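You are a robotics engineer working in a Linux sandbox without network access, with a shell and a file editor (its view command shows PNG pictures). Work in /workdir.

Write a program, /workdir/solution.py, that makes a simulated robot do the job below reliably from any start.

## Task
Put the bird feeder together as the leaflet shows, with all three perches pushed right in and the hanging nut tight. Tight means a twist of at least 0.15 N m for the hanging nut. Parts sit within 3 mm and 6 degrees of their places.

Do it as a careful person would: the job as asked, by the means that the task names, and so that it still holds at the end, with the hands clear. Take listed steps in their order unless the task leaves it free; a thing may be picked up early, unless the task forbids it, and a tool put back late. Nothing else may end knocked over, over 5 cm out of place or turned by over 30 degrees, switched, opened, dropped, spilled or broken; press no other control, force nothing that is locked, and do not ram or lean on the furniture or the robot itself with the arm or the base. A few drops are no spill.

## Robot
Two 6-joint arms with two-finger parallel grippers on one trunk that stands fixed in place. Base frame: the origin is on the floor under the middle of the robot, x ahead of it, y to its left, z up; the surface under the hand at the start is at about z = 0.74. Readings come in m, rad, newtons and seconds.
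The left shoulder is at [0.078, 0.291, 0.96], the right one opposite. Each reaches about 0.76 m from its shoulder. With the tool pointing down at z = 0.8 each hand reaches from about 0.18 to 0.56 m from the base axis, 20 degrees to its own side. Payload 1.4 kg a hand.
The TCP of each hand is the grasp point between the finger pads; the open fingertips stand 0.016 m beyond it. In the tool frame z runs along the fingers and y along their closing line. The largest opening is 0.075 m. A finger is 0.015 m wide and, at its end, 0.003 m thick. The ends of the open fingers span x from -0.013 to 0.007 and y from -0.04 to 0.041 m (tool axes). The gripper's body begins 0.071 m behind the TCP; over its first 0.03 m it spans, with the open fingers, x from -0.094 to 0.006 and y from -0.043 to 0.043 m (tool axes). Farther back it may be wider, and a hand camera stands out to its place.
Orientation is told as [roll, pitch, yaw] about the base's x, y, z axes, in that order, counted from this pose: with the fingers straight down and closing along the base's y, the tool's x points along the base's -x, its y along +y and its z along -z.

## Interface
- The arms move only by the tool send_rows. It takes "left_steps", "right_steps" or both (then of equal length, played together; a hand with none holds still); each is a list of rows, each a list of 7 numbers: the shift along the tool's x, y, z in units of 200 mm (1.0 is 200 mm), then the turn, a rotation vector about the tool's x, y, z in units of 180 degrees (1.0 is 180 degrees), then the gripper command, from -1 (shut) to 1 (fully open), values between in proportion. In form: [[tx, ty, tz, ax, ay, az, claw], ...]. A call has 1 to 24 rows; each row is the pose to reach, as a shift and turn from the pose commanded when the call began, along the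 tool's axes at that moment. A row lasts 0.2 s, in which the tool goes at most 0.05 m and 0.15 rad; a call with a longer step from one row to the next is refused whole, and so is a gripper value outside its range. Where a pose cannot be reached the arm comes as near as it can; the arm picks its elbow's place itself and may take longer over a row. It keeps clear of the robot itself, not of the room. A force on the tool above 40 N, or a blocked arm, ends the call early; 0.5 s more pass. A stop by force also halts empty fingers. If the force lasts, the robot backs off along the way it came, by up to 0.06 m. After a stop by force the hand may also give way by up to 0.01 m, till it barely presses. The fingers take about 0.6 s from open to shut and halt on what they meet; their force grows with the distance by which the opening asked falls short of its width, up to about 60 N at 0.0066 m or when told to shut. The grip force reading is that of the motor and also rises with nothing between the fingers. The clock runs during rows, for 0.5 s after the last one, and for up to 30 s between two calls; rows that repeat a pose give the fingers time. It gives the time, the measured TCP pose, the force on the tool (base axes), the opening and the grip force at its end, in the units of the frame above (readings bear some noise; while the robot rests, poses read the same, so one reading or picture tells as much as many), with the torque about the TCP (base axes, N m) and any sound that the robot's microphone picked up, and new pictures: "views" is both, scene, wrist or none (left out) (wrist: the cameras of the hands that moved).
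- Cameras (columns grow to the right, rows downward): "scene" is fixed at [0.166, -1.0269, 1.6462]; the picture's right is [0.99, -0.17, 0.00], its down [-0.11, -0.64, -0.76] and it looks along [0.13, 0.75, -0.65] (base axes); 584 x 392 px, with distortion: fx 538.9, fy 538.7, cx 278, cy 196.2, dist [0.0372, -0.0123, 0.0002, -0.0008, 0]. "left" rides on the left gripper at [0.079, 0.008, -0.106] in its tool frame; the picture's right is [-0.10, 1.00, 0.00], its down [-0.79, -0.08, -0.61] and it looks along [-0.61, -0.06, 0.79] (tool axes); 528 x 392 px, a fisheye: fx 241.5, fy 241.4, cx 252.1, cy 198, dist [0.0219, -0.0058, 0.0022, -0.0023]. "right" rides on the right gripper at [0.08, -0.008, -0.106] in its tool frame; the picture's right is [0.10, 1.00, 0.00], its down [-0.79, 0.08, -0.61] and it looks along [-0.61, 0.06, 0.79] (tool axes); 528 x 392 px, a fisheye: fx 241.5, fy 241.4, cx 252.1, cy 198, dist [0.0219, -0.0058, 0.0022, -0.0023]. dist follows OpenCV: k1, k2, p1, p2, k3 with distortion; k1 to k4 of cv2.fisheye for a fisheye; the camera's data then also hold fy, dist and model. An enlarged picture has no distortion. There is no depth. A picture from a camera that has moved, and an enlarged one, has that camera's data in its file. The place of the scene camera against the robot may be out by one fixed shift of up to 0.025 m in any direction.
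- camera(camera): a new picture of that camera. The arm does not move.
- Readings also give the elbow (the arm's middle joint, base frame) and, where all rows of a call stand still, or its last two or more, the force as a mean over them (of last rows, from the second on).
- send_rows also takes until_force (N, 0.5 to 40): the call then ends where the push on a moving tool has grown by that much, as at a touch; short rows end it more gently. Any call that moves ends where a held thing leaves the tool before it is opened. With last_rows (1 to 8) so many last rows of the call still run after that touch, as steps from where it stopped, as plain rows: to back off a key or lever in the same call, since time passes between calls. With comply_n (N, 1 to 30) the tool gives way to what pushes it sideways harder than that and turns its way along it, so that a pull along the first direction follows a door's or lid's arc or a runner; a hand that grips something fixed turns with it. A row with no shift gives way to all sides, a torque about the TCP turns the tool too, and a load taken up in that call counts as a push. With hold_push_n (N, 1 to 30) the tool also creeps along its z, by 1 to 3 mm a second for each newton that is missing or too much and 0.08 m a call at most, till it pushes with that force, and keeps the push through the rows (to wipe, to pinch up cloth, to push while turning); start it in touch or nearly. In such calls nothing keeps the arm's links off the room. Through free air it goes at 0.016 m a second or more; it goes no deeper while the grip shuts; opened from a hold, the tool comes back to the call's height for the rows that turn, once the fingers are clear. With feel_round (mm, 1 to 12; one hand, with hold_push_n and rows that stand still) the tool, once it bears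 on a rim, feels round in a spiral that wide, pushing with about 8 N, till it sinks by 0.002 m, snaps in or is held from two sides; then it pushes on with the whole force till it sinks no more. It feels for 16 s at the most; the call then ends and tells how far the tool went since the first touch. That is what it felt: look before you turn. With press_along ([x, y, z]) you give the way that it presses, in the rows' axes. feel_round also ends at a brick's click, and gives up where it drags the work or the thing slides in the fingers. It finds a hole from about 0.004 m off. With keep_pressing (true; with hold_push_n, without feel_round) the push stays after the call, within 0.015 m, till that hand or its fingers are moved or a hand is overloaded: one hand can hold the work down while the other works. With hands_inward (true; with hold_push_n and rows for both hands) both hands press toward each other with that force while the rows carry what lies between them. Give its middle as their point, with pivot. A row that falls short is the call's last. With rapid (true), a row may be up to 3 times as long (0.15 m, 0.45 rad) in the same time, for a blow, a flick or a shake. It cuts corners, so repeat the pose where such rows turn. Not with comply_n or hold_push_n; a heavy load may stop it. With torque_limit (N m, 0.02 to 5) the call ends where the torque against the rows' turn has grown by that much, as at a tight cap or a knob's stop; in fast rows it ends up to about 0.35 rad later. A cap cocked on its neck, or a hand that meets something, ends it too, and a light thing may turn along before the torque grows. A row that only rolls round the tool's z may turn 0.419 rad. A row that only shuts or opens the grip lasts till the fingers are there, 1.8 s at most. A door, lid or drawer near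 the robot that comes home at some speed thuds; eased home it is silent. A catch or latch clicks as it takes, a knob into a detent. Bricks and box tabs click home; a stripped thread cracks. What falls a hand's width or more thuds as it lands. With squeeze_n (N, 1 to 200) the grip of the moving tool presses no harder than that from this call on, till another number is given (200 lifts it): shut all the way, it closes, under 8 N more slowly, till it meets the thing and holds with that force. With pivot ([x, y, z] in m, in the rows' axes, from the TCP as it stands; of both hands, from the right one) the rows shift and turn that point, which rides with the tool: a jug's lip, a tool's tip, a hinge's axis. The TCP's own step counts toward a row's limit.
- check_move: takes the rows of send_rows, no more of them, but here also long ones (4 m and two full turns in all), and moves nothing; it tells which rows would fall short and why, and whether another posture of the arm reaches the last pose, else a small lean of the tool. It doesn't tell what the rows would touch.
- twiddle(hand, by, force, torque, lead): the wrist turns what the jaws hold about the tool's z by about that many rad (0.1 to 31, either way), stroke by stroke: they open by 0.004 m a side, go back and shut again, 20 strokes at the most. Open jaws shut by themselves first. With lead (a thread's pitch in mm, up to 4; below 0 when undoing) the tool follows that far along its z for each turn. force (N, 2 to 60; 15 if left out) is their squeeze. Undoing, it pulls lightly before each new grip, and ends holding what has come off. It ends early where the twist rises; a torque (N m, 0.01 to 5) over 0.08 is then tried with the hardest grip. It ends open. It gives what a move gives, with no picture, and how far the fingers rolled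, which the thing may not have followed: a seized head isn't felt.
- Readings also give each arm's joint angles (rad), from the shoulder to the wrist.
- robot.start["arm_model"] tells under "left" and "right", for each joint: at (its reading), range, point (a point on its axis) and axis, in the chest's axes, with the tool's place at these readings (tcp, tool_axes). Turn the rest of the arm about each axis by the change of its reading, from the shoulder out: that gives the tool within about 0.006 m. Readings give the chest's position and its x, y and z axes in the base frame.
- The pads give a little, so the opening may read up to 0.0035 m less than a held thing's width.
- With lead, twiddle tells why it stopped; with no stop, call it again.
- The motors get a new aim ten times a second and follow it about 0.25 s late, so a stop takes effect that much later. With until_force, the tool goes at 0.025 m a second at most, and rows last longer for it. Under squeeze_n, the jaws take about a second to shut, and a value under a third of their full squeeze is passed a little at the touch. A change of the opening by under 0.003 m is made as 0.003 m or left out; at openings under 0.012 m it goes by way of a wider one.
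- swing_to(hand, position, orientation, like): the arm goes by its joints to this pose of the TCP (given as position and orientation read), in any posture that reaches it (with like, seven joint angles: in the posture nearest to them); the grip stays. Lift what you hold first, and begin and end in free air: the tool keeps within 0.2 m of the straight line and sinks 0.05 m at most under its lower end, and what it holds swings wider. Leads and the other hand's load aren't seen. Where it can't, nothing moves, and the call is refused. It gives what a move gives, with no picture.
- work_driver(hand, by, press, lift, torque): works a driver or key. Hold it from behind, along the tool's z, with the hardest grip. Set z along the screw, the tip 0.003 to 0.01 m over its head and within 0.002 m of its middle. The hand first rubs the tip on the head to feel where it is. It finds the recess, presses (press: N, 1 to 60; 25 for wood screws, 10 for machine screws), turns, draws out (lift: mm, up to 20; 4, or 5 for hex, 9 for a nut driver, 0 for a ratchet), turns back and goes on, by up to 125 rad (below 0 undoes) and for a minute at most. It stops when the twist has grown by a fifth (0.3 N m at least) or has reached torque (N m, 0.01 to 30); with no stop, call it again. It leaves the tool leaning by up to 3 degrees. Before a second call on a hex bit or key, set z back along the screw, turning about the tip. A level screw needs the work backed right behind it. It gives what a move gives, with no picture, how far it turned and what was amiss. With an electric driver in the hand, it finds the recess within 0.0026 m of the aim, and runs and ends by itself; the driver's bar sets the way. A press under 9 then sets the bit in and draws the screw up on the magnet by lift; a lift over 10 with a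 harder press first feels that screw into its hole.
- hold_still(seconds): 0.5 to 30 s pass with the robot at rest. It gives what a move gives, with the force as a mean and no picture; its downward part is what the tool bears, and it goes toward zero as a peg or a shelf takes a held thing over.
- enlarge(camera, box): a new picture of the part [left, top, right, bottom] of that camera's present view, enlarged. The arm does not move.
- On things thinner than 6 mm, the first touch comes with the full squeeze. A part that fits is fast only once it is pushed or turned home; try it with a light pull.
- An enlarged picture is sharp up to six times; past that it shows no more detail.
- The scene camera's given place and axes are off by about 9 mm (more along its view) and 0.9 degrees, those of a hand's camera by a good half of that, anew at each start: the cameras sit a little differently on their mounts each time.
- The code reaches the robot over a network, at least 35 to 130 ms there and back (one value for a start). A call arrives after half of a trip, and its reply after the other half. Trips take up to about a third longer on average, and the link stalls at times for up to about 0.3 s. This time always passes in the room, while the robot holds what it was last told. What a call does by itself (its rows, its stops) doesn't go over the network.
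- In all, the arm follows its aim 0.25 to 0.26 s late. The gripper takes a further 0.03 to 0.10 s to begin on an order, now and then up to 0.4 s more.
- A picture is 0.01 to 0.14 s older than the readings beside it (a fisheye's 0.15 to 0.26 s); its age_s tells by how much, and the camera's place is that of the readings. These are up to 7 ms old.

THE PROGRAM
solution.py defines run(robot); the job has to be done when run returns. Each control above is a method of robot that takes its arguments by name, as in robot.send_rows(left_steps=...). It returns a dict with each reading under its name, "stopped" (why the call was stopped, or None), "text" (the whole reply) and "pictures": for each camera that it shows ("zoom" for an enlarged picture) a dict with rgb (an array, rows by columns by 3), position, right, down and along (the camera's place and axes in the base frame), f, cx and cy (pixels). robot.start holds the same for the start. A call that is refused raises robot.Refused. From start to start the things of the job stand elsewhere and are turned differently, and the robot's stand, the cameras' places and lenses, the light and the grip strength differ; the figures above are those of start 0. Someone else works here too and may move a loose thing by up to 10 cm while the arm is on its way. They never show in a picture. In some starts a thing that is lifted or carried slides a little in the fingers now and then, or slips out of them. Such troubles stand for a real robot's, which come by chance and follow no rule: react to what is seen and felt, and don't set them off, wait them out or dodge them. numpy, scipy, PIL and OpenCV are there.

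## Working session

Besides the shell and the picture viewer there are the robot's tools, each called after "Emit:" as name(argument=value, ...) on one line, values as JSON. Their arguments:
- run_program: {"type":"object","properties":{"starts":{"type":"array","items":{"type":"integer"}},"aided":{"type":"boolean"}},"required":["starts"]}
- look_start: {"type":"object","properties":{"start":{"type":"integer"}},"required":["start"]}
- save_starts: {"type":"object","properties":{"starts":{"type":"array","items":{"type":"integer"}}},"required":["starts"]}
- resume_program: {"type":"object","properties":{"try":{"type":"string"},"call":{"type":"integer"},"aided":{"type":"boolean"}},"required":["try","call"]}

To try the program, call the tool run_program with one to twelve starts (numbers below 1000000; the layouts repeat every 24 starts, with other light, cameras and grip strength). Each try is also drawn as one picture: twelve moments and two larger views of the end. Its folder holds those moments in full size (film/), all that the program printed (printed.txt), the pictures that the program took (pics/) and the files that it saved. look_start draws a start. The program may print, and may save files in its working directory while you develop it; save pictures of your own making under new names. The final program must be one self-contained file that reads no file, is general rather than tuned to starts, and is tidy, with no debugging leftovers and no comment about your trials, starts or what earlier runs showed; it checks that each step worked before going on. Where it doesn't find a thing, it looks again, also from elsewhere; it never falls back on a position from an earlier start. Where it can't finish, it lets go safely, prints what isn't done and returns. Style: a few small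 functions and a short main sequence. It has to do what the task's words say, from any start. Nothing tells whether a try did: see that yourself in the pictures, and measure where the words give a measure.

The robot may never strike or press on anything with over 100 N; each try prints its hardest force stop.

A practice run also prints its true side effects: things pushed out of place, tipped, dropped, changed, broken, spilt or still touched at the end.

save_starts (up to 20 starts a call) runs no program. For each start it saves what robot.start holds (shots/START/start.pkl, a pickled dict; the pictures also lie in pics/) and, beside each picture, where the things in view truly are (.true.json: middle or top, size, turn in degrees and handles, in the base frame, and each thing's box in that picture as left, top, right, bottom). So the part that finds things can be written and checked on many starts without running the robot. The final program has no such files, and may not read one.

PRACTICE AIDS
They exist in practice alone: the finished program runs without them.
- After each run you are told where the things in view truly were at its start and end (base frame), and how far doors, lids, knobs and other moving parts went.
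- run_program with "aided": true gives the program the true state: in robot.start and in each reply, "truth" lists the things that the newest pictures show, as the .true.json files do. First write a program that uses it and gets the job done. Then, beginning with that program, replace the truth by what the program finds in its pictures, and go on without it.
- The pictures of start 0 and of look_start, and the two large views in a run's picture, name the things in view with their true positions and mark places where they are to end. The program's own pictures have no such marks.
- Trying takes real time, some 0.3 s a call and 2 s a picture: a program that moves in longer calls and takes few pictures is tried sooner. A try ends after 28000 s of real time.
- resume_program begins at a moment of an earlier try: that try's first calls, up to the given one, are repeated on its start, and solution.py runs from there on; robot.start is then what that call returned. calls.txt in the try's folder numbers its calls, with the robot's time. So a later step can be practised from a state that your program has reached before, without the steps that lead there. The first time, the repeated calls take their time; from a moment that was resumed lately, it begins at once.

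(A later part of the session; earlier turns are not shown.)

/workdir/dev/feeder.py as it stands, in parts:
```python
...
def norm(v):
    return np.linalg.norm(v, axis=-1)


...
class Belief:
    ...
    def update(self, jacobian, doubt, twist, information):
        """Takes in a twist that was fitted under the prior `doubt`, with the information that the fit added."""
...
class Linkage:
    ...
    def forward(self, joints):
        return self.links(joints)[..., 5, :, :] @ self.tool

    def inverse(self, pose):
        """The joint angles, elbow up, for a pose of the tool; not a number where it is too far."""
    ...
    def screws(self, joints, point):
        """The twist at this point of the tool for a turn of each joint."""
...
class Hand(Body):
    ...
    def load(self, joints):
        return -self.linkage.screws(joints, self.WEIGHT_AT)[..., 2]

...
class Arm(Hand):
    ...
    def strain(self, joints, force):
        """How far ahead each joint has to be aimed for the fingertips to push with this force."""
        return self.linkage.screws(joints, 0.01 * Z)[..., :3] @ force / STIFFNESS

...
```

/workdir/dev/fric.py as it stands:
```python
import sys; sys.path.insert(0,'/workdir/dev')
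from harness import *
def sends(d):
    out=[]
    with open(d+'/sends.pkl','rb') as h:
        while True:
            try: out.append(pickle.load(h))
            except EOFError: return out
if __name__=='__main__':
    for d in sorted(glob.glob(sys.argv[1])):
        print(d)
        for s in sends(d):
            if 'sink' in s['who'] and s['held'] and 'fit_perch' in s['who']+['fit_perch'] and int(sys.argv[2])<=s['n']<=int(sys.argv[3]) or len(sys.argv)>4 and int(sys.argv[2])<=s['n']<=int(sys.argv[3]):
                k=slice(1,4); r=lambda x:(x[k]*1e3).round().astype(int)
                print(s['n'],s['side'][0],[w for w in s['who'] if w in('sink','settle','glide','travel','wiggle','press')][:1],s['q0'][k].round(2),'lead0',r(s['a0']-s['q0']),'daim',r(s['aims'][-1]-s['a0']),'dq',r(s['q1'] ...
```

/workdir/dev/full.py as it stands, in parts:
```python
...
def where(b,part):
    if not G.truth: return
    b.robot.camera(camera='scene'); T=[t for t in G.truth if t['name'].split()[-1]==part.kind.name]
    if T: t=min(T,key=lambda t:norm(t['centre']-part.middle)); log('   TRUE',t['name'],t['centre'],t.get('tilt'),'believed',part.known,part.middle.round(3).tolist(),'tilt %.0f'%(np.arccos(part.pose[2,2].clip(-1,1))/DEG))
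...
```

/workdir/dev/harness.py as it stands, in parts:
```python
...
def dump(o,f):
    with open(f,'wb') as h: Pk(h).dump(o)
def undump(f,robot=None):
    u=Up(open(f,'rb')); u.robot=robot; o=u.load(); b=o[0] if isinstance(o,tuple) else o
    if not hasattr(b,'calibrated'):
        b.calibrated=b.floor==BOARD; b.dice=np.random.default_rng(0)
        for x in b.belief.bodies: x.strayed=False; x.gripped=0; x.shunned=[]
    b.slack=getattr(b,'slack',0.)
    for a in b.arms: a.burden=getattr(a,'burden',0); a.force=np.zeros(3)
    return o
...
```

```bash
cd /workdir; cat > /tmp/t2.py <<'E'
import sys; sys.path.insert(0,'/workdir/dev')
from fric import *
import matplotlib; matplotlib.use('Agg'); import matplotlib.pyplot as plt
E
python3 /tmp/t2.py 2>&1 | tail -1
cat > dev/fric2.py <<'E'
import sys; sys.path.insert(0,'/workdir/dev')
from fric import *
def table(d):
    b=undump(d+'/ck_s0.pkl')[0]; out={}
    for arm in b.arms:
        S=[s for s in sends(d) if s['side']==arm.side]; L=arm.linkage
        T=L.forward(S[0]['a0'])
        for s in S:
            way=np.vstack([s['a0'],s['aims'][-1]]); P=L.forward(way+arm.strain(way,s['burden']*Z))
            s['c0']=L.inverse(T)-arm.strain(s['q0'],s['burden']*Z)
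            T=T@inv(P[0])@P[1]
            s['c1']=L.inverse(T)-arm.strain(s['q1'],s['burden']*Z); s['lead']=s['c1']-s['q1']; s['load']=arm.load(s['q1']); s['arm']=arm
        out[arm.side]=S
    return out
if __name__=='__main__':
    for d in sorted(glob.glob(sys.argv[1])):
        for side,S in table(d).items():
            print(d,side,len(S))
            F_=[s for s in S if not s['loaded'] and not s['burden']]
            for c in np.array_split(np.arange(len(F_)),4):
                A=array([F_[i]['lead'] for i in c])*1e3
                print('   ',F_[c[0]]['n'],'mid',((np.percentile(A,90,0)+np.percentile(A,10,0))/2).round(),'half',((np.percentile(A,90,0)-np.percentile(A,10,0))/2).round(),'max',abs(A).max(0).round())
E
python3 dev/fric2.py 'runs/094_*'; grep -h reply runs/094_*/log.txt | cut -c1-200 | awk '{$1="";$2="";print}' | sort | uniq -c | sort -rn | head
```

```text
ModuleNotFoundError: No module named 'matplotlib'
runs/094_start146 left 119
    1 mid [-2.  3.  0. -4. -1.  2.] half [ 7. 12. 12. 12. 10.  9.] max [12. 17. 16. 21. 16. 21.]
    95 mid [ 1. -0. -2. -0. -2. -0.] half [ 6. 16. 11.  9. 12.  8.] max [ 7. 24. 20. 17. 17. 12.]
    146 mid [-2. -9. -5. -2.  7. -1.] half [ 5. 14.  9. 10. 18.  9.] max [ 9. 32. 23. 17. 35. 12.]
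    236 mid [  16.   73. -106.  104.   20.    3.] half [ 22.  67. 109.  97.  33.  21.] max [ 89. 169. 303. 244.  95.  65.]
runs/094_start146 right 115
    4 mid [-0. -1.  0.  0.  2.  1.] half [ 7. 11. 13.  9. 10.  9.] max [10. 16. 16. 18. 18. 15.]
    201 mid [ 1.  0. -5. -1. -2.  2.] half [ 5. 13.  9.  7.  8.  8.] max [ 8. 17. 24. 14. 16. 12.]
    276 mid [-1. -1. -5. -2. -1. -0.] half [ 5. 15. 11.  9.  9.  8.] max [ 9. 19. 21. 14. 11. 12.]
    327 mid [-0. -0. -7.  0. -2. -0.] half [ 6. 15. 11.  8.  9.  9.] max [15. 18. 19. 15. 27. 12.]
runs/094_start148 left 95
    1 mid [-0. -2.  1. -1. -1. -1.] half [ 5. 13.  8.  8. 10.  8.] max [10. 20. 14. 12. 15. 10.]
    84 mid [-1. -4. -1. -0.  1. -1.] half [ 5. 16. 12. 14.  9.  7.] max [ 6. 22. 19. 21. 17. 13.]
    122 mid [ 1. -8. -0. -1. -5.  2.] half [ 5. 23. 11. 12. 16.  8.] max [ 8. 35. 16. 15. 43. 13.]
    168 mid [  3.  -4.  -3.   1. -10.   1.] half [ 3. 13. 13. 14. 17.  8.] max [ 8. 24. 22. 21. 31. 14.]
runs/094_start148 right 119
    4 mid [ 1. -1.  1. -2. -0. -0.] half [ 5. 13. 12.  9. 11.  8.] max [11. 15. 19. 15. 17. 16.]
    211 mid [-1. -2.  6. -6.  2. -1.] half [ 6. 15. 16. 15. 10.  7.] max [13. 17. 22. 25. 42. 11.]
    274 mid [ 0. -3.  2.  1.  1. -3.] half [ 4. 13. 10.  9. 11.  9.] max [12. 21. 16. 36. 46. 15.]
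    343 mid [ 0. -4.  3. -3.  1. -1.] half [ 6. 14. 12. 10. 11.  8.] max [13. 20. 16. 18. 30. 17.]
runs/094_start158 left 144
    1 mid [ 0. -1. -3.  0.  1. -1.] half [ 6. 15. 13. 10.  9.  8.] max [ 8. 22. 22. 18. 13. 15.]
    149 mid [-2. -1. -1. -1. -1. -1.] half [ 5. 16. 10. 10. 13.  6.] max [ 8. 20. 17. 15. 20. 10.]
    203 mid [ 1. -4. -4. -1. -7.  0.] half [ 4. 19. 11. 11. 18.  7.] max [ 8. 30. 20. 18. 32. 12.]
    257 mid [  1.  26. -61.  66.  -2.   2.] half [ 6. 44. 70. 73. 12.  9.] max [ 45.  85. 180. 152.  62.  55.]
runs/094_start158 right 113
    4 mid [ 0. -2. -1. -2. -0.  1.] half [ 5. 17. 11. 11. 10.  8.] max [ 6. 22. 17. 18. 12. 13.]
    283 mid [ 2. -2. -1. -2.  2.  2.] half [ 3. 17. 10.  9. 10.  7.] max [18. 30. 17. 39. 38. 10.]
    342 mid [-2.  1. -7. -2.  1. -1.] half [ 3. 17. 13. 11. 10.  8.] max [22. 23. 30. 20. 60. 10.]
    428 mid [ 1.  0. -4. -1. -1. -1.] half [ 4. 13. 10. 10. 10.  8.] max [ 7. 16. 16. 65. 14. 11.]
runs/094_start167 left 124
    1 mid [-1. -1. -4.  1.  0.  0.] half [ 5. 18. 12. 13. 10. 10.] max [ 7. 23. 24. 24. 15. 14.]
    78 mid [-2. -3. -2.  1.  2. -2.] half [ 5. 15. 14. 10.  9.  9.] max [ 9. 21. 18. 18. 14. 15.]
    195 mid [-1. -9. -4. -7.  1. -0.] half [ 4. 23. 16. 14. 12.  8.] max [ 7. 38. 24. 34. 37. 11.]
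    248 mid [-1. -1. -1. -1.  7.  0.] half [ 5. 14.  9. 10. 17.  8.] max [ 7. 21. 15. 19. 33. 11.]
runs/094_start167 right 168
    4 mid [ 1. -1. -1. -1. -1. -0.] half [ 6. 15. 14. 12.  9.  9.] max [ 8. 23. 30. 22. 15. 16.]
    165 mid [ 2.  0. -1. -1.  1. -1.] half [ 2. 11.  9.  7.  7.  9.] max [ 7. 14. 14. 14.  9. 12.]
    352 mid [-0.  0. -5. -1.  3. -1.] half [ 5. 15. 11.  7.  8.  9.] max [ 6. 21. 20. 12. 17. 11.]
    418 mid [-0.  0. -3. -2.  3.  0.] half [ 5. 14. 11.  7.  9.  9.] max [14. 18. 19. 13. 25. 14.]
runs/094_start170 left 94
    1 mid [ 0.  4. -3. -1.  0.  1.] half [ 6. 16. 14. 12. 10.  8.] max [ 9. 23. 28. 22. 13. 13.]
    92 mid [  1.  31.  41. -68.  -1.  -2.] half [ 4. 50. 46. 72.  8.  8.] max [  6.  84. 148. 141.  15.  11.]
    137 mid [ 162. -243.  447. -494.  160. -390.] half [167. 336. 562. 392. 162. 390.] max [ 401.  648. 1170.  911.  327.  812.]
    179 mid [ 142. -300.  364. -213.  224. -799.] half [136. 132. 209. 227. 104. 105.] max [ 285.  563.  957.  810.  459. 1074.]
runs/094_start170 right 146
    4 mid [ 0.  0. -2.  1.  3.  0.] half [ 6. 15. 14.  9.  9. 10.] max [ 9. 18. 23. 16. 13. 12.]
    239 mid [  7.  20. -59.  57.  22.   3.] half [ 7. 36. 62. 62. 26. 10.] max [ 41.  88. 154. 131.  52.  41.]
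    299 mid [  6.  35. -90. 107.  27.   3.] half [ 7. 30. 44. 15. 11. 10.] max [ 47. 100. 161. 128.  64.  43.]
    375 mid [  29.   44. -187.  221.   55.   10.] half [31. 92. 97. 24. 49. 32.] max [ 92. 172. 301. 250. 106.  81.]
runs/094_start182 left 191
    1 mid [ 0. -3. -0. -1. -2.  1.] half [ 5. 15. 13. 15.  9.  8.] max [14. 26. 32. 22. 18. 13.]
    160 mid [-1.  1. -7.  6.  0.  2.] half [ 4. 22. 14. 18.  9.  7.] max [ 11.  95. 108.  86.  16.  15.]
    239 mid [ -0.  43. -54.  66. -15.  17.] half [ 3. 20. 21. 14. 22. 17.] max [ 13.  76. 118.  87.  51.  41.]
    347 mid [ -6.  47. -79. 109.  -9.  12.] half [12. 42. 61. 60. 27. 22.] max [ 28. 165. 297. 221.  45.  52.]
runs/094_start182 right 81
    4 mid [ 1.  1. -6. -2. -0. -0.] half [ 6. 19. 13. 12. 11. 11.] max [10. 30. 32. 24. 13. 14.]
    93 mid [ 1.  2. -6. -0. -2. -1.] half [ 6. 13. 12. 11. 11.  7.] max [18. 18. 42. 29. 39. 13.]
    322 mid [ 1. -1. -5.  2. -2. -1.] half [ 4. 18. 17. 13.  9.  8.] max [ 6. 26. 37. 23. 15. 10.]
    454 mid [ 1. -1. -1. -3. -2. -2.] half [ 6. 11. 12. 11. 10.  8.] max [ 8. 20. 26. 43. 27. 14.]
      3   reply send_rows None ["left hand out of reach, approached as far as the arm can: row 1 (row 1: the arm can't take that pose from this posture; short by 0.0 m and 0.07 rad)"]
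      2   reply send_rows None ["right hand out of reach, approached as far as the arm can: row 1 (row 1: the arm can't take that pose from this posture; short by 0.0 m and 0.07 rad)"]
      1   reply send_rows stopped in row 7 (left hand): the held thing left the tool; the commanded pose is now the measured one ['heard: thud', 'stopped in row 7 (left hand): the held thing left
      1   reply send_rows stopped in row 11 (left hand): the held thing left the tool; the commanded pose is now the measured one ['stopped in row 11 (left hand): the held thing left the tool; the
      1   reply send_rows None ["left hand out of reach, approached as far as the arm can: row 1 (row 1: the arm can't take that pose from this posture; short by 0.0 m and 0.087 rad)"]
      1   reply send_rows None ["left hand out of reach, approached as far as the arm can: row 1 (row 1: the arm can't take that pose from this posture; short by 0.0 m and 0.052 rad)"]
```

```bash
cd /workdir; cat > /tmp/t3.py <<'E'
import sys; sys.path.insert(0,'/workdir/dev')
from fric2 import *
for d,side in (('146','left'),('158','left'),('170','right'),('182','left'),('170','left')):
    S=table('runs/094_start'+d)[side]; print(d,side)
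    bad=[i for i,s in enumerate(S) if not s['loaded'] and abs(s['lead'][1:3]).max()>.045]
    i=bad[0]
    for s in S[i-7:i+3]:
        print('  ',s['n'],[w for w in s['who'] if w not in('send','send2','send3','follow','<genexpr>','tglide','glide_')][-3:],'cum',(s['lead']*1e3).round(),'mine',((s['aims'][-1]-s['q1'])*1e3).round(),'dq',((s['q1']-s['q0'])*1e3).round(),len(s['aims']),'L'*s['loaded'],s['burden'])
E
python3 /tmp/t3.py | cut -c1-230; grep -H reply runs/094_*/log.txt | cut -c1-160
```

```text
146 left
   243 ['set_down', 'travel', 'try_travel'] cum [  3.  11. -16.  18.   4.   7.] mine [ -1.  23. -11.  -7.   5.  -0.] dq [ 184. -257.  332. -428.  770. 1850.] 22 L 10
   244 ['set_down', 'travel', 'try_travel'] cum [  3.  13. -11.  16.  11.   7.] mine [-1. 23. -8. -7. 13.  0.] dq [  40.  227. -290.  292.  211.  637.] 11  10
   246 ['g', 'set_down', 'settle'] cum [ 0. 17.  8.  6. 10.  5.] mine [ -3.  17.   9. -20.   6.  -1.] dq [ -3.  15.  32. -39.  12.   7.] 2  10
   247 ['g', 'set_down', 'settle'] cum [ 0. 15.  4.  0.  8. -4.] mine [ -3.  10.   5. -11.   5. -11.] dq [ 0.  8.  3. -8.  1.  1.] 2  10
   248 ['g', 'set_down', 'glide'] cum [ -0.  21.  27. -26.  -8.  -4.] mine [ -4.  15.  28. -33.  -9.  -5.] dq [  0.   3.  10. -20.  -1.  -7.] 5  10
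   249 ['bear', 'rebalance', 'press'] cum [ -0.  71.  61.  57. -55.  -8.] mine [ -3.  57.  40.  43. -48.  -5.] dq [-0.  1.  6. -1. -8. -3.] 4 L 10
   250 ['open_for', 'grip', 'grip'] cum [ -1.  26.  25.   8. -12.  -9.] mine [-3. 12.  4. -6. -4. -5.] dq [ 0. -1. -1.  0.  4.  3.] 3  0
   251 ['g', 'let_go', 'withdraw'] cum [  -4.   51. -101.   87.  -13.  -12.] mine [  -2.   22. -121.   78.   -1.   -2.] dq [  2. -57. -38. 103.   1.   2.] 6  0
   252 ['watch_over', 'watch', 'try_travel'] cum [ -6.  56. -69.  74. -12.  -6.] mine [-1. 31.  8. -2.  4.  7.] dq [154.   5.  85. -68.  51. 145.] 5  0
   255 ['arrange', 'park', 'try_travel'] cum [-10.  46. -79.  99. -12. -20.] mine [-11.  -3.   3.  16. -10. -13.] dq [-237. -157.  186.  117. -422. -744.] 12  0
158 left
   415 ['set_down', 'travel', 'try_travel'] cum [  4.  15. -12.  12.  -7.  -7.] mine [ 2. 11.  5. -9. -9. -9.] dq [ 390.  492. -819.  -44. -175. -810.] 19  10
   416 ['set_down', 'travel', 'try_travel'] cum [  5.  15. -12.  21. -12.  -9.] mine [  3.  16.  -2.   2. -10.  -8.] dq [   61.  -285.   520.  -173.  -763. -1527.] 22 L 10
   417 ['set_down', 'travel', 'try_travel'] cum [  4.  17. -16.  21. -14.  -3.] mine [  2.  18.  -6.   2. -12.  -3.] dq [  19.   25.  -35.   74.  -41. -156.] 6  10
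   419 ['g', 'set_down', 'settle'] cum [ -0.  19.   4.  16. -15.  -4.] mine [-3. 15. 12. -5. -7. -4.] dq [ -2.   9.  38. -50. -10.  -3.] 2  10
   420 ['g', 'set_down', 'glide'] cum [ -0.  21.  22.  -5. -13.  -1.] mine [ -2.  16.  26. -26.  -5.  -1.] dq [ -0.   5.  21. -20.  -3.  -1.] 6  10
   421 ['bear', 'rebalance', 'press'] cum [ 3. 78. 58. 89. 30.  5.] mine [ 0. 66. 40. 51. 32.  1.] dq [-3.  1.  8.  1. -3.  1.] 4 L 10
   422 ['open_for', 'grip', 'grip'] cum [ 2. 24. 24. 30. -8.  3.] mine [ -1.  11.   6. -10.  -5.  -2.] dq [ 1.  1. -4.  2.  3. -0.] 3  0
   423 ['g', 'let_go', 'withdraw'] cum [  -1.   78. -156.  135.   -9.   -0.] mine [  -2.   47. -168.  100.   -0.   -2.] dq [  2. -70.  -5.  82.   0.   2.] 6  0
   424 ['watch_over', 'watch', 'try_travel'] cum [  -7.   65. -119.  117.  -11.   -9.] mine [-11.  16.   3.  -2.  -8. -13.] dq [ -92.  -86.  191. -118.  -25.  -64.] 5  0
   427 ['arrange', 'park', 'try_travel'] cum [  45.   77. -151.  133.   62.   55.] mine [13.  5.  0. 13. 31. 24.] dq [-741. -348.   77.  488.  450.  943.] 21  0
170 right
   275 ['set_down', 'travel', 'try_travel'] cum [ -8.  26. -35.  27.   9.  14.] mine [ -7.  38. -15.  -1.   3.   5.] dq [  13.   21.   44.   99.  754. 1632.] 22 L 10
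   276 ['set_down', 'travel', 'try_travel'] cum [ -6.  21. -27.  24.  13.   9.] mine [-5. 32. -7. -5.  6.  1.] dq [-10.  38. -54.  53.  14.  87.] 5  10
   278 ['g', 'set_down', 'settle'] cum [-5. 26. -7. 14. 11. 11.] mine [ -3.  17.   9. -16.   5.   3.] dq [ -3.  21.  36. -36.   0.  11.] 5  10
   279 ['g', 'set_down', 'settle'] cum [ -5.  22. -10.   8.  -5.   5.] mine [ -3.   5.   6. -10.  -8.  -3.] dq [ 0. 12.  3. -5. -3.  6.] 2  10
   280 ['g', 'set_down', 'glide'] cum [-4. 18. 13. -7. 11. -8.] mine [ -3.   2.  29. -23.   6. -16.] dq [  1.   3.  15. -29.   4.  -0.] 5  10
   281 ['bear', 'rebalance', 'press'] cum [ -7.  74.  51.  79. -39.  -9.] mine [ -5.  54.  41.  46. -38.  -3.] dq [ 2.  3.  5. -5. -5. -5.] 4 L 10
   282 ['open_for', 'grip', 'grip'] cum [-7. 21. 13. 36.  8. -6.] mine [-5.  1.  3.  2. 11. -0.] dq [ 0. -2.  1. -4.  0. -1.] 3  0
   283 ['g', 'let_go', 'withdraw'] cum [  -2.   88. -154.  129.   11.   -4.] mine [   4.   60. -154.   88.    2.    1.] dq [ -4. -51. -32.  97.  -2.  -1.] 6  0
   284 ['watch_over', 'watch', 'try_travel'] cum [   2.   57. -102.   97.   11.   -9.] mine [ 12.  -1.  10. -12.  10.  -1.] dq [ 116.  -50.  184. -161.   25.  -17.] 5  0
   287 ['arrange', 'park', 'try_travel'] cum [  10.   78. -134.  123.   23.    7.] mine [-3. -1.  9.  8. -2.  3.] dq [-352. -243.   47.  227. -471. -680.] 10  0
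182 left
   227 ['set_down', 'travel', 'try_travel'] cum [ -3.  17.  -6.  24. -13.  -4.] mine [  4.  23.  12. -14.  -7.   1.] dq [-0.  0. -0.  0. -0. -0.] 3  10
   229 ['g', 'set_down', 'settle'] cum [ -5.  20.  14.  14. -21.  -1.] mine [  2.  16.  26. -21. -15.   3.] dq [  6.  14.  47. -62.  -1.   9.] 5  10
   230 ['g', 'set_down', 'settle'] cum [ -3.  19.  12.  17. -15.  -0.] mine [ 3. 10.  7. -5. -2.  4.] dq [ -1.  18.   2.  19. -10.  -1.] 2  10
   231 ['g', 'set_down', 'settle'] cum [ -2.  15.  11.  13. -16.  -1.] mine [ 4.  6.  6. -7. -2.  3.] dq [ -1.   4.   1. -14.   1. -17.] 2  10
   232 ['g', 'set_down', 'glide'] cum [ 0. -3. 29. -5. -9.  9.] mine [  5. -12.  24. -22.   3.  13.] dq [ -1.  -5.  32. -47.  -4.   7.] 6  10
   233 ['bear', 'rebalance', 'press'] cum [ 3. 41. 61. 69. 35. 14.] mine [ 5. 31. 35. 38. 42.  6.] dq [-1. -3.  9. -5. -0.  1.] 4 L 10
   234 ['open_for', 'grip', 'grip'] cum [ 1.  2. 27. 31. -5. 13.] mine [ 3. -8.  1. -0.  2.  4.] dq [ 2.  0. -1. -2.  2. -1.] 3  0
   235 ['g', 'let_go', 'withdraw'] cum [ -4.  57. -93.  86.  -6.   8.] mine [  -4.   48. -112.   53.   -1.   -3.] dq [  4. -85. -50. 133.   1.   4.] 6  0
   236 ['watch_over', 'watch', 'try_travel'] cum [-11.  52. -61.  58.  -4.  12.] mine [-17.  19.  12. -21.  -7.  -4.] dq [-125. -105.  213. -175.   -4.   96.] 5  0
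   238 ['arrange', 'park', 'try_travel'] cum [   3.   95. -108.   80.    3.   15.] mine [ 14.  29. -13.   8.   4.   2.] dq [  11.   73. -402.  501.  499. 1021.] 15  0
170 left
   107 ['enter', 'settle', 'settle'] cum [  4. -11.  -1.  -6.  -0.  -3.] mine [  1. -14.  -3.  -7.  -4.  -1.] dq [-1. -1. -2. -6.  0. -0.] 2  0
   111 ['enter', 'settle', 'settle'] cum [ 2. 11. -4. -2.  1. -4.] mine [-1. 13. -6. -2. -2. -2.] dq [-0.  1.  2. -9. -1. -1.] 2  0
   112 ['enter', 'settle', 'settle'] cum [ 2. 12. -5. -2. -0. -6.] mine [-1. 10. -6. -2. -4. -4.] dq [ 0. -1.  1. -0.  2. -8.] 2  0
   113 ['enter', 'settle', 'settle'] cum [ 2. 12. -5. -0. -0. -6.] mine [-1. 10. -6. -0. -4. -4.] dq [-0.  3.  0. -2. -0. -0.] 2  0
   114 ['sink', 'sink', 'glide'] cum [ -0. -17.  14. -13.  -8.   2.] mine [ -3. -19.  13. -13. -11.   5.] dq [ -2.  -1.  32. -33.  -1.  12.] 2 L 0
   115 ['sink', 'sink', 'glide'] cum [-1. -9. 12. -7. -0. -5.] mine [ -3. -11.  11.  -7.  -4.  -2.] dq [  0.  -0.  25. -26.   2.  -5.] 2 L 0
   116 ['sink', 'sink', 'glide'] cum [-1. -4.  8. -3.  1.  2.] mine [-3. -6.  7. -3. -3.  5.] dq [ -0.  -1.  20. -24.  -1.   5.] 2 L 0
   117 ['stack', 'lower', 'glide'] cum [  -1.   84.   68. -136.   -3.   -1.] mine [  -3.   81.   68. -137.   -6.    2.] dq [  -0.   88.  175. -266.   -1.    2.] 14  0
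   118 ['open_for', 'grip', 'grip'] cum [  -3.   84.   69. -137.   -3.   -1.] mine [-2. -0.  1. -0. -0. -0.] dq [ 2.  0. -1.  0.  0.  0.] 3  0
   119 ['g', 'let_go', 'withdraw'] cum [  -2.   45.   86. -135.   -3.   -1.] mine [ -0. -15.  -9.   5.   0.   1.] dq [ -2. -59. -99. 167.  -0.  -1.] 6  0
runs/094_start146/log.txt: 250  391.7   reply send_rows None ["left hand out of reach, approached as far as the arm can: row 1 (row 1: the arm can't take that p
runs/094_start146/log.txt: 352  541.4   reply send_rows None ["left hand out of reach, approached as far as the arm can: row 1 (row 1: the arm can't take that p
runs/094_start158/log.txt: 422  599.5   reply send_rows None ["left hand out of reach, approached as far as the arm can: row 1 (row 1: the arm can't take that p
runs/094_start170/log.txt: 117  187.9   reply send_rows stopped in row 7 (left hand): the held thing left the tool; the commanded pose is now the measured one [
runs/094_start170/log.txt: 147  224.4   reply send_rows stopped in row 11 (left hand): the held thing left the tool; the commanded pose is now the measured one 
runs/094_start170/log.txt: 282  441.9   reply send_rows None ["right hand out of reach, approached as far as the arm can: row 1 (row 1: the arm can't take that 
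runs/094_start170/log.txt: 375  574.0   reply send_rows None ["right hand out of reach, approached as far as the arm can: row 1 (row 1: the arm can't take that 
runs/094_start182/log.txt: 234  346.4   reply send_rows None ["left hand out of reach, approached as far as the arm can: row 1 (row 1: the arm can't take that p
runs/094_start182/log.txt: 435  617.8   reply send_rows None ["left hand out of reach, approached as far as the arm can: row 1 (row 1: the arm can't take that p
```

```bash
cd /workdir; cat > /tmp/t4.py <<'E'
import sys; sys.path.insert(0,'/workdir/dev')
from fric2 import *
from scipy.optimize import least_squares
R=[]
for d in sorted(glob.glob('runs/094_*')):
    for side,S in table(d).items():
        for s in S:
            if not s['loaded'] and abs(s['lead'][1:4]).max()>.045 and not s['burden']: break
            if not s['burden'] and not s['loaded'] and len(s['aims'])<=6 and ('settle' in s['who']) : s['run']=d+side; R.append(s)
print(len(R))
q0=array([s['q0'] for s in R]); q1=array([s['q1'] for s in R]); c1=array([s['c1'] for s in R]); m1=array([s['aims'][-1] for s in R]); load=array([s['load'] for s in R]); n=array([len(s['aims']) for s in R])
J=array([s['arm'].linkage.screws(s['q1'],0.01*Z)[:,:3] for s in R])
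def tip(res): return np.einsum('nj,njk->nk',res,J)*1e3
for name,aim in (('mine',m1),('cum',c1)):
    res=np.zeros_like(q0)
    for j in range(6):
        def pred(p): 
            f=p[0]+p[2]*abs(load[:,j]); c=aim[:,j]+p[1]*(name=='cum')
            e=c-q0[:,j]; return q0[:,j]+np.sign(e)*np.maximum(abs(e)-f,0)
        p=least_squares(lambda p:(pred(p)-q1[:,j])*1e3,[.007,0,0.],loss='soft_l1',f_scale=2,x_scale=.01).x; res[:,j]=pred(p)-q1[:,j]
        print(name,j,(p*1e3).round(1),'load',abs(load[:,j]).mean().round(2),'rms',(res[:,j].std()*1e3).round(1),'p95',(np.percentile(abs(res[:,j]),95)*1e3).round(1))
    t=tip(res); print(name,'tip rms',t.std(0),'p50,90,99',np.percentile(norm(t),[50,90,99]))
# what was wanted vs got
fr=array([s['friction'] for s in R]); e=m1-q0; want=q0+np.sign(e)*np.maximum(abs(e)-fr,0); t=tip(want-q1); print('as run',t.std(0),np.percentile(norm(t),[50,90,99]))
pickle.dump([{k:v for k,v in s.items() if k!='arm'}|{'J':j} for s,j in zip(R,J)],open('/tmp/R.pkl','wb'))
E
python3 /tmp/t4.py
```

```text
350
mine 0 [3.3 0.  0. ] load 0.0 rms 1.9 p95 4.3
mine 1 [ 6.9  0.9 12.4] load 0.38 rms 4.9 p95 10.9
mine 2 [-3.4  0.  46.3] load 0.24 rms 6.9 p95 15.0
mine 3 [ 6.1  0.  -8.4] load 0.03 rms 6.0 p95 11.2
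mine 4 [  5.4   0.  134.5] load 0.02 rms 3.2 p95 7.0
mine 5 [    6.2  6891.6 44614.4] load 0.0 rms 3.3 p95 6.5
mine tip rms [1.6  1.12 2.51] p50,90,99 [ 1.84  4.87 10.71]
cum 0 [4.4 0.3 0. ] load 0.0 rms 1.6 p95 3.4
cum 1 [ 2.6  2.9 33.3] load 0.38 rms 3.7 p95 7.6
cum 2 [6.6 2.3 8.6] load 0.24 rms 4.7 p95 9.8
cum 3 [  7.    0.9 -14.2] load 0.03 rms 4.9 p95 10.0
cum 4 [  4.2  -0.8 290.2] load 0.02 rms 5.2 p95 13.9
cum 5 [ 6.2  0.6 48.9] load 0.0 rms 2.7 p95 5.4
cum tip rms [1.16 1.07 1.69] p50,90,99 [1.31 3.6  7.54]
as run [1.67 1.19 2.83] [ 1.78  4.87 14.17]
```

```bash
cd /workdir; cat > dev/fric3.py <<'E'
import sys; sys.path.insert(0,'/workdir/dev')
from fric2 import *
def load_all(pat):
    A=[]
    for d in sorted(glob.glob(pat)):
        ev={int(l.split()[0]) for l in open(d+'/log.txt') if ' reply send_rows' in l}; st={int(l.split()[0]) for l in open(d+'/log.txt') if ' reply send_rows' in l and 'now the measured' in l}
        for side,S in table(d).items():
            for s in S:
                arm=s['arm']; L=arm.linkage; way=np.vstack([s['a0'],s['aims'][-1]]); P=L.forward(way+arm.strain(way,s['burden']*Z))
                s['step']=inv(P[0])@P[1]; s['event']=s['n'] in ev; s['stop']=s['n'] in st; s['J']=L.screws(s['q1'],0.01*Z)[:,:3]
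                s['dir']=np.sign(s['aims'][-1]-np.vstack([s['a0'],s['aims']])[max(0,len(s['aims'])-5)])
                s['test']=not s['burden'] and len(s['aims'])<=6 and ('settle' in s['who'] and not s['loaded'])
                s['rebal']='rebalance' in s['who']; s['s0']=arm.strain(s['a0'],s['burden']*Z); s['s1']=arm.strain(s['aims'][-1],s['burden']*Z)
            A.append(S)
    return A
def simulate(A,fric,update,show=False):
    res=[];tips=[]
    for S in A:
        L=S[0]['arm'].linkage; aim=S[0]['a0']; state={}
        for s in S:
            before=aim; c=L.inverse(L.forward(aim+s['s0'])@s['step'])-s['s1']; f=fric(s,state)
            if not np.isfinite(c).all(): c=s['aims'][-1]
            if s['test']:
                e=c-s['q0']; r=s['q0']+np.sign(e)*np.maximum(abs(e)-f,0)-s['q1']; res.append(r); tips.append(r@s['J']*1e3)
            lead=(c-s['q1'])*(not s['event'])
            aim=s['q1']+(lead if s['loaded'] else update(lead,f,s,state))
            if s['rebal']: aim=before
    res,tips=array(res)*1e3,array(tips)
    if show: print('   joints rms',res.std(0).round(1),'tip',np.sqrt((tips**2).mean(0)).round(2),'p50,90,99',np.percentile(norm(tips),[50,90,99]).round(1),'mean %.2f'%norm(tips).mean(),len(res))
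    return norm(tips).mean()
F0=array([4.4,2.6,6.6,6.5,5.5,6.2])/1e3; F1=array([0,33,8.6,0,0,0])/1e3
if __name__=='__main__':
    A=load_all('runs/094_*')
    print('as is'); simulate(A,lambda s,st:s['friction'],lambda l,f,s,st:np.clip(l,-f,f),True)
    fl=lambda s,st:F0+F1*abs(s['load'])
    for K in (1,1.3,1.6,2,3):
        print('clip',K); simulate(A,fl,lambda l,f,s,st:np.clip(l,-K*f,K*f),True)
    for K in (1.6,2,3):
      for g in (.1,.25,.5):
        def up(l,f,s,st):
            if (abs(l)>4*f+.01).any(): return np.clip(l,-f,f)
            l=l+g*(np.clip(l,-f,f)-l)
            return np.clip(l,-K*f,K*f)
        print('soft',K,g); simulate(A,fl,up,True)
    for g in (.1,.2,.35):
        def up(l,f,s,st):
            if (abs(l)>4*f+.01).any(): return np.clip(l,-f,f)
            moved=abs(s['q1']-s['q0'])>.01
            l=l+g*(np.where(moved,s['dir']*f,np.clip(l,-f,f))-l)
            return l
        print('toward',g); simulate(A,fl,up,True)
E
python3 dev/fric3.py
```

```text
as is
   joints rms [1.9 5.8 6.9 6.4 3.4 3.3] tip [1.7  1.17 3.  ] p50,90,99 [ 1.8  4.9 14.4] mean 2.47 443
clip 1
   joints rms [1.9 4.  6.1 6.3 3.8 3.3] tip [1.42 1.01 1.88] p50,90,99 [1.6 3.8 7.1] mean 1.99 443
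clip 1.3
   joints rms [1.9 3.9 5.5 5.9 3.6 3.3] tip [1.25 0.98 1.71] p50,90,99 [1.5 3.4 7.3] mean 1.84 443
clip 1.6
   joints rms [2.1 4.6 5.7 5.8 3.7 3.4] tip [1.34 1.06 1.91] p50,90,99 [1.5 4.  7.6] mean 2.02 443
clip 2
   joints rms [2.5 5.7 6.  5.7 4.  3.9] tip [1.49 1.18 2.16] p50,90,99 [1.9 4.6 8. ] mean 2.34 443
clip 3
   joints rms [3.  8.2 7.1 6.5 4.9 4.9] tip [2.01 1.42 2.93] p50,90,99 [ 2.5  6.2 10.6] mean 3.07 443
soft 1.6 0.1
   joints rms [2.1 4.4 5.5 5.8 3.7 3.4] tip [1.28 1.05 1.84] p50,90,99 [1.5 3.8 7.7] mean 1.94 443
soft 1.6 0.25
   joints rms [2.1 4.2 5.5 5.7 3.6 3.3] tip [1.22 1.04 1.76] p50,90,99 [1.5 3.5 7.9] mean 1.85 443
soft 1.6 0.5
   joints rms [2.  3.8 5.3 5.7 3.6 3.2] tip [1.18 1.01 1.69] p50,90,99 [1.5 3.5 7.5] mean 1.77 443
soft 2 0.1
   joints rms [2.3 4.8 5.7 5.6 3.8 3.7] tip [1.34 1.11 1.93] p50,90,99 [1.6 4.1 8.1] mean 2.04 443
soft 2 0.25
   joints rms [2.1 4.2 5.4 5.6 3.7 3.4] tip [1.22 1.06 1.78] p50,90,99 [1.5 3.7 7.5] mean 1.86 443
soft 2 0.5
   joints rms [2.  3.8 5.3 5.6 3.7 3.2] tip [1.17 1.02 1.68] p50,90,99 [1.5 3.5 7.3] mean 1.77 443
soft 3 0.1
   joints rms [2.6 4.9 5.5 5.7 4.2 4.2] tip [1.49 1.2  2.11] p50,90,99 [1.7 4.6 8.9] mean 2.25 443
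soft 3 0.25
   joints rms [2.2 4.2 5.3 5.6 3.9 3.4] tip [1.31 1.1  1.85] p50,90,99 [1.5 3.8 8.3] mean 1.95 443
soft 3 0.5
   joints rms [2.  3.7 5.3 5.6 3.7 3.2] tip [1.21 1.02 1.7 ] p50,90,99 [1.5 3.6 7.3] mean 1.79 443
toward 0.1
   joints rms [2.1 4.4 4.8 5.6 4.7 3.5] tip [1.26 1.12 1.86] p50,90,99 [1.5 4.1 7.6] mean 1.98 443
toward 0.2
   joints rms [2.  3.8 4.8 5.4 4.  3.2] tip [1.15 1.05 1.67] p50,90,99 [1.4 3.6 7.3] mean 1.78 443
toward 0.35
   joints rms [1.9 3.5 4.8 5.4 3.7 3. ] tip [1.04 0.98 1.52] p50,90,99 [1.3 3.  7.1] mean 1.62 443
```

```bash
cd /workdir; cat > /tmp/t5.py <<'E'
import sys; sys.path.insert(0,'/workdir/dev')
from fric3 import *
A=load_all('runs/094_*')
P=dict(f0=4.4,f1=2.6,f2=6.6,f3=6.5,f4=5.5,f5=6.2,l1=33,l2=8.6,g=.35,h=.35,m=1.,th=10.)
def run(P,show=False,A=A):
    f0=array([P['f%d'%i] for i in range(6)])/1e3; f1=array([0,P['l1'],P['l2'],0,0,0])/1e3
    def up(l,f,s,st):
        if (abs(l)>4*f+.01).any(): return np.clip(l,-f,f)
        moved=abs(s['q1']-s['q0'])>P['th']/1e3
        return l+np.where(moved,P['g']*(s['dir']*f*P['m']-l),P['h']*(np.clip(l,-f,f)-l))
    return simulate(A,lambda s,st:f0+f1*abs(s['load']),up,show)
step=dict(f0=.7,f1=1.5,f2=1.5,f3=1,f4=.8,f5=.8,l1=5,l2=6,g=.12,h=.2,m=.15,th=4)
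bestv=run(P,True); t=time.time()
for it in range(4):
    for k in P:
        for sgn in (1,-1):
            ok=False
            while time.time()-t<480:
                Q=dict(P); Q[k]+=sgn*step[k]; v=run(Q)
                if v<bestv-.001: P,bestv,ok=Q,v,True
                else: break
            if ok: break
    print({k:round(v,2) for k,v in P.items()},bestv,flush=True); step={k:v*.7 for k,v in step.items()}
run(P,True)
for S in A: print([round(run({**P,**{k:P[k]*c for k in P if k[0] in 'fl'}},False,[S]),2) for c in (.7,.85,1,1.15,1.3)])
E
timeout 570 python3 /tmp/t5.py
```

```text
   joints rms [1.9 3.5 4.8 5.4 3.7 3. ] tip [1.04 0.98 1.52] p50,90,99 [1.3 3.  7.1] mean 1.62 443
{'f0': 4.4, 'f1': 2.6, 'f2': 6.6, 'f3': 6.5, 'f4': 6.3, 'f5': 7.0, 'l1': 33, 'l2': 8.6, 'g': 0.47, 'h': 0.55, 'm': 1.0, 'th': 10.0} 1.5666470061622555
{'f0': 3.91, 'f1': 2.6, 'f2': 6.6, 'f3': 6.5, 'f4': 6.86, 'f5': 7.56, 'l1': 33, 'l2': 8.6, 'g': 0.47, 'h': 0.55, 'm': 1.1, 'th': 10.0} 1.555611453216695
{'f0': 3.91, 'f1': 1.87, 'f2': 6.6, 'f3': 6.01, 'f4': 6.86, 'f5': 7.56, 'l1': 33, 'l2': 5.66, 'g': 0.47, 'h': 0.55, 'm': 1.1, 'th': 10.0} 1.5475914229949121
{'f0': 3.91, 'f1': 2.38, 'f2': 6.6, 'f3': 5.67, 'f4': 6.86, 'f5': 7.56, 'l1': 33, 'l2': 5.66, 'g': 0.47, 'h': 0.55, 'm': 1.1, 'th': 10.0} 1.5411337761293857
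   joints rms [1.8 3.4 5.  5.6 3.3 3.2] tip [0.99 0.9  1.47] p50,90,99 [1.2 3.  6.7] mean 1.54 443
[np.float64(2.68), np.float64(2.03), np.float64(1.71), np.float64(1.85), np.float64(2.08)]
[np.float64(1.49), np.float64(1.27), np.float64(1.24), np.float64(1.4), np.float64(1.65)]
[np.float64(2.13), np.float64(1.65), np.float64(1.38), np.float64(1.35), np.float64(1.56)]
[np.float64(1.94), np.float64(1.62), np.float64(1.51), np.float64(1.59), np.float64(1.8)]
[np.float64(2.3), np.float64(1.93), np.float64(1.58), np.float64(1.64), np.float64(1.91)]
[np.float64(1.76), np.float64(1.27), np.float64(1.36), np.float64(1.86), np.float64(2.32)]
[np.float64(3.19), np.float64(2.71), np.float64(2.28), np.float64(2.08), np.float64(2.14)]
[np.float64(1.48), np.float64(1.16), np.float64(1.06), np.float64(1.33), np.float64(1.7)]
[np.float64(2.9), np.float64(2.29), np.float64(1.86), np.float64(1.78), np.float64(1.94)]
[np.float64(1.66), np.float64(1.33), np.float64(1.23), np.float64(1.45), np.float64(1.76)]
[np.float64(2.35), np.float64(2.13), np.float64(1.96), np.float64(2.07), np.float64(2.33)]
[np.float64(1.96), np.float64(1.73), np.float64(1.75), np.float64(1.95), np.float64(2.19)]
```

```bash
cd /workdir; cat > /tmp/t6.py <<'E'
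import sys; sys.path.insert(0,'/workdir/dev')
from fric3 import *
A=load_all('runs/094_*')
f0=array([4,2.5,6.6,6,6.8,7.4])/1e3; f1=array([0,33,6,0,0,0])/1e3; fl=lambda s,st:f0+f1*abs(s['load'])
for name,dirf in (('aims',lambda s:s['dir']),('dq',lambda s:np.sign(s['q1']-s['q0']))):
  for m in (1,1.1):
    for reset in (0,1,2):
        def up(l,f,s,st):
            moved=abs(s['q1']-s['q0'])>.01; likely=np.where(moved,dirf(s)*f*m,np.clip(l,-f,f))
            if reset==1 and (abs(l)>4*f+.01).any(): return likely
            if reset==2: return likely+np.clip(l-likely,-1.5*f,1.5*f)/2
            return (l+likely)/2
        print(name,m,reset,end=''); simulate(A,fl,up,True)
E
python3 /tmp/t6.py; grep -n "friction" src/*.py dev/fake.py
```

```text
aims 1 0   joints rms [1.8 3.4 5.  5.6 3.3 3.1] tip [1.03 0.9  1.49] p50,90,99 [1.2 3.  6.8] mean 1.57 443
aims 1 1   joints rms [1.8 3.4 5.  5.6 3.3 3.1] tip [1.02 0.91 1.48] p50,90,99 [1.2 3.  6.8] mean 1.56 443
aims 1 2   joints rms [1.8 3.4 5.2 5.8 3.2 3.1] tip [1.03 0.9  1.48] p50,90,99 [1.2 3.  6.8] mean 1.56 443
aims 1.1 0   joints rms [1.8 3.4 5.  5.6 3.3 3.1] tip [1.01 0.9  1.47] p50,90,99 [1.2 3.  6.5] mean 1.55 443
aims 1.1 1   joints rms [1.8 3.4 5.  5.6 3.3 3.2] tip [1.   0.9  1.46] p50,90,99 [1.2 3.  6.5] mean 1.55 443
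aims 1.1 2   joints rms [1.8 3.4 5.2 5.8 3.3 3.2] tip [1.02 0.89 1.46] p50,90,99 [1.2 3.1 6.7] mean 1.55 443
dq 1 0   joints rms [1.8 3.4 5.  5.6 3.3 3.1] tip [1.03 0.9  1.48] p50,90,99 [1.2 3.  6.6] mean 1.57 443
dq 1 1   joints rms [1.8 3.4 5.1 5.6 3.2 3.1] tip [1.02 0.9  1.47] p50,90,99 [1.2 3.  6.6] mean 1.56 443
dq 1 2   joints rms [1.8 3.4 5.2 5.8 3.2 3.1] tip [1.03 0.89 1.47] p50,90,99 [1.2 3.  6.4] mean 1.56 443
dq 1.1 0   joints rms [1.8 3.4 5.  5.6 3.3 3.1] tip [1.01 0.89 1.45] p50,90,99 [1.2 3.  6.1] mean 1.55 443
dq 1.1 1   joints rms [1.8 3.4 5.  5.6 3.3 3.1] tip [1.   0.89 1.45] p50,90,99 [1.2 3.  6.1] mean 1.55 443
dq 1.1 2   joints rms [1.8 3.4 5.2 5.8 3.2 3.1] tip [1.02 0.88 1.45] p50,90,99 [1.2 3.1 6.5] mean 1.55 443
src/d_arm.py:28:    """Drives one arm. `aim` is where its motors are told to be; they stick within `friction` of it."""
src/d_arm.py:34:        self.aim, self.friction = self.joints, array([3, 8, 5.5, 6, 6.5, 6]) / 1000
src/d_arm.py:62:        self.aim = self.joints + (lead if loaded else np.clip(lead, -self.friction, self.friction))
src/d_arm.py:85:        """Follows a dense path of joint angles at a share of the top speed, aiming ahead by each joint's friction.
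src/d_arm.py:95:            lead = np.where(abs(joints - before) > 0.0007, np.sign(joints - before) * self.friction, lead)
src/d_arm.py:147:            self.friction = np.clip(self.friction + 0.1 * short, 0.001, 0.016)
dev/fake.py:32:        a.friction=np.full(6,1e-9); a.values[a.OFFSETS]=dice.normal(0,1,6)*array([.5,.5,.5,3,1,2.5])*DEG; a.read(tool_pose(b.robot.start,a.side))
```

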